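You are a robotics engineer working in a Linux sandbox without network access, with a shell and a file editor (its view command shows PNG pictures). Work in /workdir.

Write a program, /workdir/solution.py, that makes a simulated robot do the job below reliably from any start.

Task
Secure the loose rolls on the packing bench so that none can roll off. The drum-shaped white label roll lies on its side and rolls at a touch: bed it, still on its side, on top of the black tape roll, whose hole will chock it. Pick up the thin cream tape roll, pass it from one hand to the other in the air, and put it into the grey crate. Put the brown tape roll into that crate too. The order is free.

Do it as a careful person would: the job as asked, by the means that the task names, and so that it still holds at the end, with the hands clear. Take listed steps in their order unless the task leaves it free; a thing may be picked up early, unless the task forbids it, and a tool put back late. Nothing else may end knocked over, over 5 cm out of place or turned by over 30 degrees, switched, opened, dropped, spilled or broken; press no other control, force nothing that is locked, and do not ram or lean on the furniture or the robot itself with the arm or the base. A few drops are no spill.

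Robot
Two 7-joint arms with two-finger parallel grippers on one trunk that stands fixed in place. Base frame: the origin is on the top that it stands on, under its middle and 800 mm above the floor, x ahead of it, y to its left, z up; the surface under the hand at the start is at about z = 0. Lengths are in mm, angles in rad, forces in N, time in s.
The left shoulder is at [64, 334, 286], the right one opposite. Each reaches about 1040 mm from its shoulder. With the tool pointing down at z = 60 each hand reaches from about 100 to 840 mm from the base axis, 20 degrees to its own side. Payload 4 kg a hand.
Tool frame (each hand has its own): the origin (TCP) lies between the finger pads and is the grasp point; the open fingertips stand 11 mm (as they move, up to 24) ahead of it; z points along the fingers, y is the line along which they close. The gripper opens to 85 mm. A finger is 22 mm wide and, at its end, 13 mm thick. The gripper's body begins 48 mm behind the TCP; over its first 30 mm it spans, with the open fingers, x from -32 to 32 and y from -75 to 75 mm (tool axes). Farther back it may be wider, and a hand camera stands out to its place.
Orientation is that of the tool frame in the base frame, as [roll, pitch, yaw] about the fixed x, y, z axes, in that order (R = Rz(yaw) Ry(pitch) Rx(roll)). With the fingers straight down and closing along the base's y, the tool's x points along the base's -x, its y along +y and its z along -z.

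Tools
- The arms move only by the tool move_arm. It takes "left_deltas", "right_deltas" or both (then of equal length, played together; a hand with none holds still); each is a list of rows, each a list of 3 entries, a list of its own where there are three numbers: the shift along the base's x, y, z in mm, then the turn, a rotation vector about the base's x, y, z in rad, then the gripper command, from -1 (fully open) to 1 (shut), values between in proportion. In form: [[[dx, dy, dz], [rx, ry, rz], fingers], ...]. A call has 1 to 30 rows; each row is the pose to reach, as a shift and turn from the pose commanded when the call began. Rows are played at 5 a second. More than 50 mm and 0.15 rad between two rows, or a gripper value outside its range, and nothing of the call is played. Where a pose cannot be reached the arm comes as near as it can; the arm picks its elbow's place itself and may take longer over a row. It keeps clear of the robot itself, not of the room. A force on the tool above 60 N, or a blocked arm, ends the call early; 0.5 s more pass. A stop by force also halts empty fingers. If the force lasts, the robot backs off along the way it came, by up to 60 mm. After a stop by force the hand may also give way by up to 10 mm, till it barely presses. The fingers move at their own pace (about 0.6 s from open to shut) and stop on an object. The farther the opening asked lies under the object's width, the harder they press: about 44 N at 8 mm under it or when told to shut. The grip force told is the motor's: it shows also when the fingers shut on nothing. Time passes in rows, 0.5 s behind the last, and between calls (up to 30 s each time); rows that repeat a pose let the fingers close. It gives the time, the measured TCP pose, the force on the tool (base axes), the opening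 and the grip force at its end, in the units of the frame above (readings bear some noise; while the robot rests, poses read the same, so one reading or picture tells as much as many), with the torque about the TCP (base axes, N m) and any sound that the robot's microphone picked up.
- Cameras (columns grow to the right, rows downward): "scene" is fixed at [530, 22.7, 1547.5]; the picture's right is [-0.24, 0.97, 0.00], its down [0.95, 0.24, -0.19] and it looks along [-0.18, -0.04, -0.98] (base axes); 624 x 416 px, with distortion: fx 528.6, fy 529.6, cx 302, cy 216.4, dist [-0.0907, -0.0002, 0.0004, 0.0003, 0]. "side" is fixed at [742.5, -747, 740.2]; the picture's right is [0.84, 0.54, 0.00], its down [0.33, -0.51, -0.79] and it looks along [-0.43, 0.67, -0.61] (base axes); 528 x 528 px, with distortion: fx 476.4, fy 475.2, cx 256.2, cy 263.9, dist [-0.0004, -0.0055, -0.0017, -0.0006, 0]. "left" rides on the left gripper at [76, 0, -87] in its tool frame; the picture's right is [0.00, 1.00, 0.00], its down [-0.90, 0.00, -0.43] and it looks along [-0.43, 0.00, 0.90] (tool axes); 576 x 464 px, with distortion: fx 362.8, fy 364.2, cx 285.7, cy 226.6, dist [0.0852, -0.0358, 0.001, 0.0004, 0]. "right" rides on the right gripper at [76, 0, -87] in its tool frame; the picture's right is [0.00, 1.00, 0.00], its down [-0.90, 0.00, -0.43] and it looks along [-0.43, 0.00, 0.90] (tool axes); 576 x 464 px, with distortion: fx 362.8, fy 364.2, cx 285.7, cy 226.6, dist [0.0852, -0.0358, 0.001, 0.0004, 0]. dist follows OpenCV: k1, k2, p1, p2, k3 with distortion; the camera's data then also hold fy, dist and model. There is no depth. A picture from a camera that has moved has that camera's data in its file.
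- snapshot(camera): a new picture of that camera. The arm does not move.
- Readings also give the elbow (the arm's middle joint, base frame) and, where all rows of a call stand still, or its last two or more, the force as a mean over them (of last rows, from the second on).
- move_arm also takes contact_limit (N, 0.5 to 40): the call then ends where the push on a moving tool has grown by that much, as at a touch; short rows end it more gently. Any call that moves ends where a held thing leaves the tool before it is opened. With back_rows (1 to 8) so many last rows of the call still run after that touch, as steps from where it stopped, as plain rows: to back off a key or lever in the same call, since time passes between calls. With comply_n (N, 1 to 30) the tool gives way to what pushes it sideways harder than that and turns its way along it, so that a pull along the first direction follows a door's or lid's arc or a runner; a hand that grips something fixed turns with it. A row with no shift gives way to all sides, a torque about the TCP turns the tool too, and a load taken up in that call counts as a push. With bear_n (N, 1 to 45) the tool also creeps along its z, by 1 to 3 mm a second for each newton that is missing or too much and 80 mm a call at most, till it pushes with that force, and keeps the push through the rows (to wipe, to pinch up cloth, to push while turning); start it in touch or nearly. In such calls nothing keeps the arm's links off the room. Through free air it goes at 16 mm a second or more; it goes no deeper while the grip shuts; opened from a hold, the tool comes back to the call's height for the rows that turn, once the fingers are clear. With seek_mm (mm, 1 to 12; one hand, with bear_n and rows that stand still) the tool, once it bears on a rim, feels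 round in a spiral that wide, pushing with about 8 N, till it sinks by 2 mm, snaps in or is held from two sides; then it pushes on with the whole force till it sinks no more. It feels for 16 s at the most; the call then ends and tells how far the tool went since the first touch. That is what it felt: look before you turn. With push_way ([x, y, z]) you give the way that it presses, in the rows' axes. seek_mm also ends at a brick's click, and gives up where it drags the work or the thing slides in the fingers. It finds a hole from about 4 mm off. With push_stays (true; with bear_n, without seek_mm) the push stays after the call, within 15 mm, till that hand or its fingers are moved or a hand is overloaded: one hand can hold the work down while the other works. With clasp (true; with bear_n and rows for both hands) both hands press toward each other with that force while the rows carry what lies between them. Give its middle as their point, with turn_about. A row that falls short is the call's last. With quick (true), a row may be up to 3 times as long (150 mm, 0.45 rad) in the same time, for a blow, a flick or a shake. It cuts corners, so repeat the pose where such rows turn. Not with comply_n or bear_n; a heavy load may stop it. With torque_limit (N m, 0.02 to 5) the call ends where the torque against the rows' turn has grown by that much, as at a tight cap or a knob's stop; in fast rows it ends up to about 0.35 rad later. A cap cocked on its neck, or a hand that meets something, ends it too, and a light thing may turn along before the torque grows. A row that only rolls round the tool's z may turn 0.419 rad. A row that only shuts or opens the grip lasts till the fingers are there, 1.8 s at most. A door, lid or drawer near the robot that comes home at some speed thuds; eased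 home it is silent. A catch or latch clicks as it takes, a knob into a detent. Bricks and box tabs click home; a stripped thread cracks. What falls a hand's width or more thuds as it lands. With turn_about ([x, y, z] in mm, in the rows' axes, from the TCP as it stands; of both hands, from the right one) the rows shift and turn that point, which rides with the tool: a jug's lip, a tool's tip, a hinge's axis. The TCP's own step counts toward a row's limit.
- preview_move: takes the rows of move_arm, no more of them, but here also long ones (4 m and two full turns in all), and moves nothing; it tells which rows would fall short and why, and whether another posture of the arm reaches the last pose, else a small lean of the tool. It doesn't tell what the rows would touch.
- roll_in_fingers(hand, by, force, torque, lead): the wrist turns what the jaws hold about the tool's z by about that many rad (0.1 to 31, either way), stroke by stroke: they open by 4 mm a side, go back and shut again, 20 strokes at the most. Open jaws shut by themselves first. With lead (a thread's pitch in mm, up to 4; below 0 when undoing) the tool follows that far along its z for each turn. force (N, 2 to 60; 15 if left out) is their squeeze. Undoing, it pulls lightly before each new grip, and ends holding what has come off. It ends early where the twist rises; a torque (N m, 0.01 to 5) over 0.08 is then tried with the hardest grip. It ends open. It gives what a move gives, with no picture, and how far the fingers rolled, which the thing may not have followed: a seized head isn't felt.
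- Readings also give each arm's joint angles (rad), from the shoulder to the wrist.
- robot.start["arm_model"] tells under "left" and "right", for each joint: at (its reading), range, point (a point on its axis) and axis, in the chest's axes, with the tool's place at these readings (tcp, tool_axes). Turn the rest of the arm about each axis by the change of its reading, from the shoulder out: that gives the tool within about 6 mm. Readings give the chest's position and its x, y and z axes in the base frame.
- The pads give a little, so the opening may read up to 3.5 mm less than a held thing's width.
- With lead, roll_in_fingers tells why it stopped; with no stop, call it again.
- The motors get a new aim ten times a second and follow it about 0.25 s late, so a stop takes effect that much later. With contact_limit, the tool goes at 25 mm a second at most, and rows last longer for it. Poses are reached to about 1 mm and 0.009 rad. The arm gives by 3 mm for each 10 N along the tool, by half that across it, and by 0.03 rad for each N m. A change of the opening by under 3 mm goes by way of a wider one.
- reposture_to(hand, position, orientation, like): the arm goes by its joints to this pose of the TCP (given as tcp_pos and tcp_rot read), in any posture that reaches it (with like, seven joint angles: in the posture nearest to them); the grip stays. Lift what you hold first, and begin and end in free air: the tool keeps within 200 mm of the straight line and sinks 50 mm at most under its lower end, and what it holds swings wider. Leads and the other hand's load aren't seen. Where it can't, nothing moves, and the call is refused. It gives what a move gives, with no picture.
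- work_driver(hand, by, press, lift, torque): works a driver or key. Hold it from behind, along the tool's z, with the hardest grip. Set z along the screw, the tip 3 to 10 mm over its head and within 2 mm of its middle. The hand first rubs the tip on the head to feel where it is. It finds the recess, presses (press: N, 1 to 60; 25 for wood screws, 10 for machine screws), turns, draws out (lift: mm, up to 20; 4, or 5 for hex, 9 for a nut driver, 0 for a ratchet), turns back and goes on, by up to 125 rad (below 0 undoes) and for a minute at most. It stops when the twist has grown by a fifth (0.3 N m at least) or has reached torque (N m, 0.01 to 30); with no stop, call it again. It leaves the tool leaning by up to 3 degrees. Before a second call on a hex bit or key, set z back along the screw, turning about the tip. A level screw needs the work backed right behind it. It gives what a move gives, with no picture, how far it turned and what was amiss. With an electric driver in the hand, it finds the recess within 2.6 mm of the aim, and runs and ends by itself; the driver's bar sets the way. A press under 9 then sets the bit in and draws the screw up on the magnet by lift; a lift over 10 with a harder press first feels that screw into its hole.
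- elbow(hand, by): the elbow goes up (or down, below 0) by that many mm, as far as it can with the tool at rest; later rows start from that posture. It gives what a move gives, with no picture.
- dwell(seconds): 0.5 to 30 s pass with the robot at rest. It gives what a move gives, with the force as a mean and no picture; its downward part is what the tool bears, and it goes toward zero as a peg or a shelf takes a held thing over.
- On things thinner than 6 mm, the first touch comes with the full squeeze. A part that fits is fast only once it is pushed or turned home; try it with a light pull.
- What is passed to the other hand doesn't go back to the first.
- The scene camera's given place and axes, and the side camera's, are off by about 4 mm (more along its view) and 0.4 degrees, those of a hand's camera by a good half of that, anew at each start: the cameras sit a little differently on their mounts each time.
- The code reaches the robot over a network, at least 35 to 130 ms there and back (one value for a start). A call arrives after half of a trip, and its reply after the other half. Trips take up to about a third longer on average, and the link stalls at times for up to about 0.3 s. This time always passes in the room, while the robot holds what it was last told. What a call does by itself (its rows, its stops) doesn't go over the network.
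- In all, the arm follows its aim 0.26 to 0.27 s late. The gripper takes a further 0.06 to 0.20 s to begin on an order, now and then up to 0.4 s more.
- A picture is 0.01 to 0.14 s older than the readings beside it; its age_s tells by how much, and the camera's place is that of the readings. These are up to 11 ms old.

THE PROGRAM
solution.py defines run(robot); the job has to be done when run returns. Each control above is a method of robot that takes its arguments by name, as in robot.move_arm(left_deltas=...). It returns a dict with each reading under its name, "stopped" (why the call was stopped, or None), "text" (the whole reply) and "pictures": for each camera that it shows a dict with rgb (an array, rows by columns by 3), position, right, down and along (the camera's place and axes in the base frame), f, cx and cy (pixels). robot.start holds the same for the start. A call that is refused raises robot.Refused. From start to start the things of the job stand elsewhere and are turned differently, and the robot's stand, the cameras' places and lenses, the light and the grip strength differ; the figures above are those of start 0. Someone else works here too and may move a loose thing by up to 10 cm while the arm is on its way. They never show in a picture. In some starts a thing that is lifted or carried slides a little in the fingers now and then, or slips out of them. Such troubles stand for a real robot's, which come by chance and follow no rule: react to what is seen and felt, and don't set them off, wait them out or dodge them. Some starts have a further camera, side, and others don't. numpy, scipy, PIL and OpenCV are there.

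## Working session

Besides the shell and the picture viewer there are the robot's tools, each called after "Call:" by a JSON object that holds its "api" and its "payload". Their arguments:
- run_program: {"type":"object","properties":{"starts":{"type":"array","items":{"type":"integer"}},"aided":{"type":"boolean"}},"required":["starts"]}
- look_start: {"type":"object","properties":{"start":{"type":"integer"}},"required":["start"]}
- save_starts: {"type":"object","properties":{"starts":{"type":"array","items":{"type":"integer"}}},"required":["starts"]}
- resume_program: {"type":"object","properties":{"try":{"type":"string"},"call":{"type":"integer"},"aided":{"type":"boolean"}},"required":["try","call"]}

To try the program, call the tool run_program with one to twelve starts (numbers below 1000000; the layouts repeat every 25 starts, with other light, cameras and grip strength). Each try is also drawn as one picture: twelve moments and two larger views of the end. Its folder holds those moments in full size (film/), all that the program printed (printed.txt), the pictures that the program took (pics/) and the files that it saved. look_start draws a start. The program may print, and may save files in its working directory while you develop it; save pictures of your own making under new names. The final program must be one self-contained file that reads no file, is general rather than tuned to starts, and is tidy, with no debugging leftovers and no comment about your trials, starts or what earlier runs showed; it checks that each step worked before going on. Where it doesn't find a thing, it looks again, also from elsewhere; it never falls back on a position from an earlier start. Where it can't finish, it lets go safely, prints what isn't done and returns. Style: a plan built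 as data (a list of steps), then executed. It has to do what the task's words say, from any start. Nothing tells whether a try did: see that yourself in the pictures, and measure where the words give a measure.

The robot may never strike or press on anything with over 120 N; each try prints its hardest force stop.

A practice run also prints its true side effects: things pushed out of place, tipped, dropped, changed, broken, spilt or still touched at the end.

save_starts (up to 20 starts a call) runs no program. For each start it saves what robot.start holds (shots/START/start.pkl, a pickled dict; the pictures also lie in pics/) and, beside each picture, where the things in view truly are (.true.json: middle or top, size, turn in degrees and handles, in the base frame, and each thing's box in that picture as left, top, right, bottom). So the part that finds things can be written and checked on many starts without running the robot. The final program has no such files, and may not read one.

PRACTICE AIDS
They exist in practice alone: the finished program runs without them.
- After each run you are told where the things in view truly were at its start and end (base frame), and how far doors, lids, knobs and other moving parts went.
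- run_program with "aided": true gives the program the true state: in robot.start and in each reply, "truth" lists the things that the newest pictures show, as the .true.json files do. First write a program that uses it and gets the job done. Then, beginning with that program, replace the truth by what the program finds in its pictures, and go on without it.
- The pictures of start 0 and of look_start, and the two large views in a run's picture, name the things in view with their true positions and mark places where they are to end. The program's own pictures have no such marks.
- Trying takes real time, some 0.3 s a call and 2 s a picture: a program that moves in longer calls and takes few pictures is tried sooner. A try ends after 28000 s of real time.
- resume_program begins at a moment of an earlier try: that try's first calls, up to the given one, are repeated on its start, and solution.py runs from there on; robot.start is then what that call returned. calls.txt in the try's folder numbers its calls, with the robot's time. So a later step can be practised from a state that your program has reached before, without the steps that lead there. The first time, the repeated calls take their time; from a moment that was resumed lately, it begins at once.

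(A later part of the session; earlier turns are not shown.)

View /workdir/runs/019_start6027/film.png

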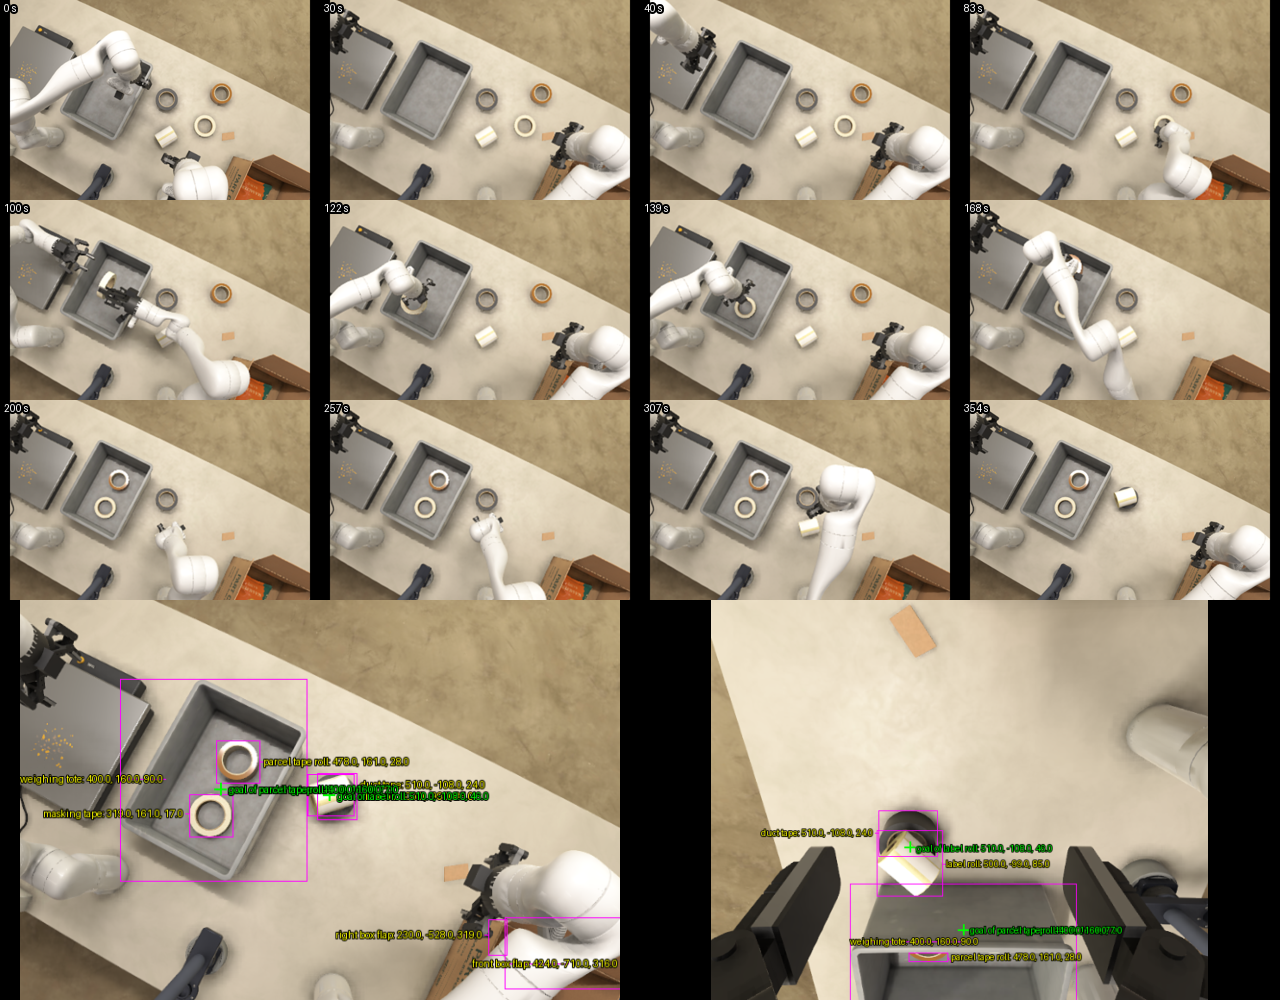

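View /workdir/runs/019_start6031/film.png

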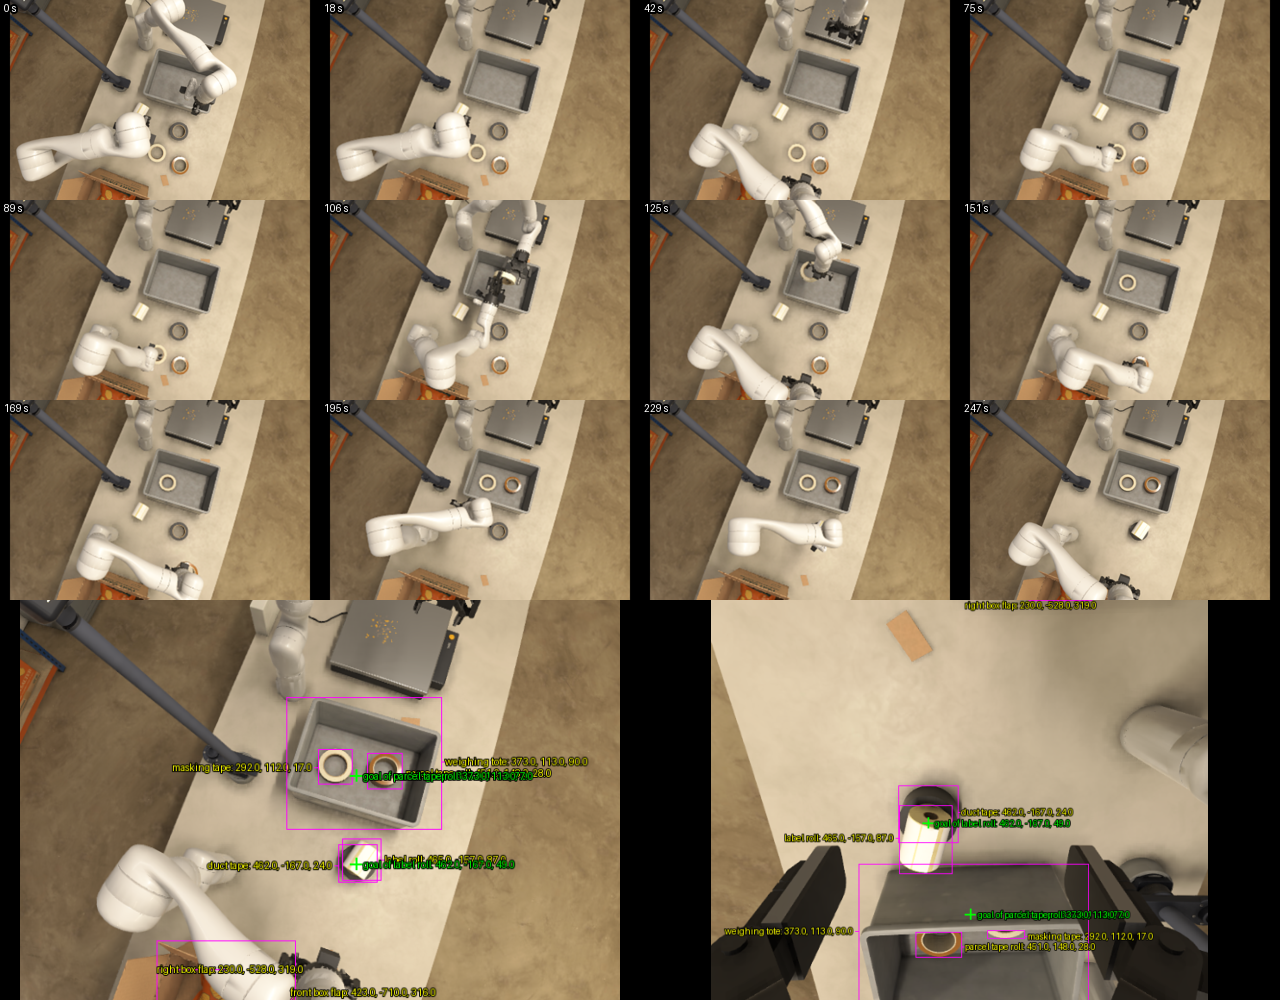

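```bash
cd /workdir && md5sum solution.py runs/018_start5009/solution.py runs/019_start6032/solution.py; cat runs/01[89]_*/printed.txt | grep -E "setback|done" | sort | uniq -c; grep -lE "slipped" runs/01[89]_*/printed.txt | wc -l; grep -lE "has moved|not where" runs/01[89]_*/printed.txt | wc -l
```

```text
cf9c04faabaa4140a3d037ab4fb64ea1  solution.py
cf9c04faabaa4140a3d037ab4fb64ea1  runs/018_start5009/solution.py
cf9c04faabaa4140a3d037ab4fb64ea1  runs/019_start6032/solution.py
      5   setback: the brown tape roll has moved
      1   setback: the brown tape roll slipped out of the right hand
      2   setback: the cream tape roll is not where it was seen
      1   setback: the cream tape roll slipped out of the right hand
      1   setback: the label roll is not where it was seen
      3   setback: the label roll slipped out of the right hand
      1   setback: the right arm fell short
     24 all done
4
8
```

```bash
cd /workdir && md5sum solution.py && wc -l solution.py && python3 -m py_compile solution.py && echo compiles && grep -nE "open\(|np\.load|pickle|imread|imwrite|truth" solution.py | head
```

```text
cf9c04faabaa4140a3d037ab4fb64ea1  solution.py
1603 solution.py
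compiles
```

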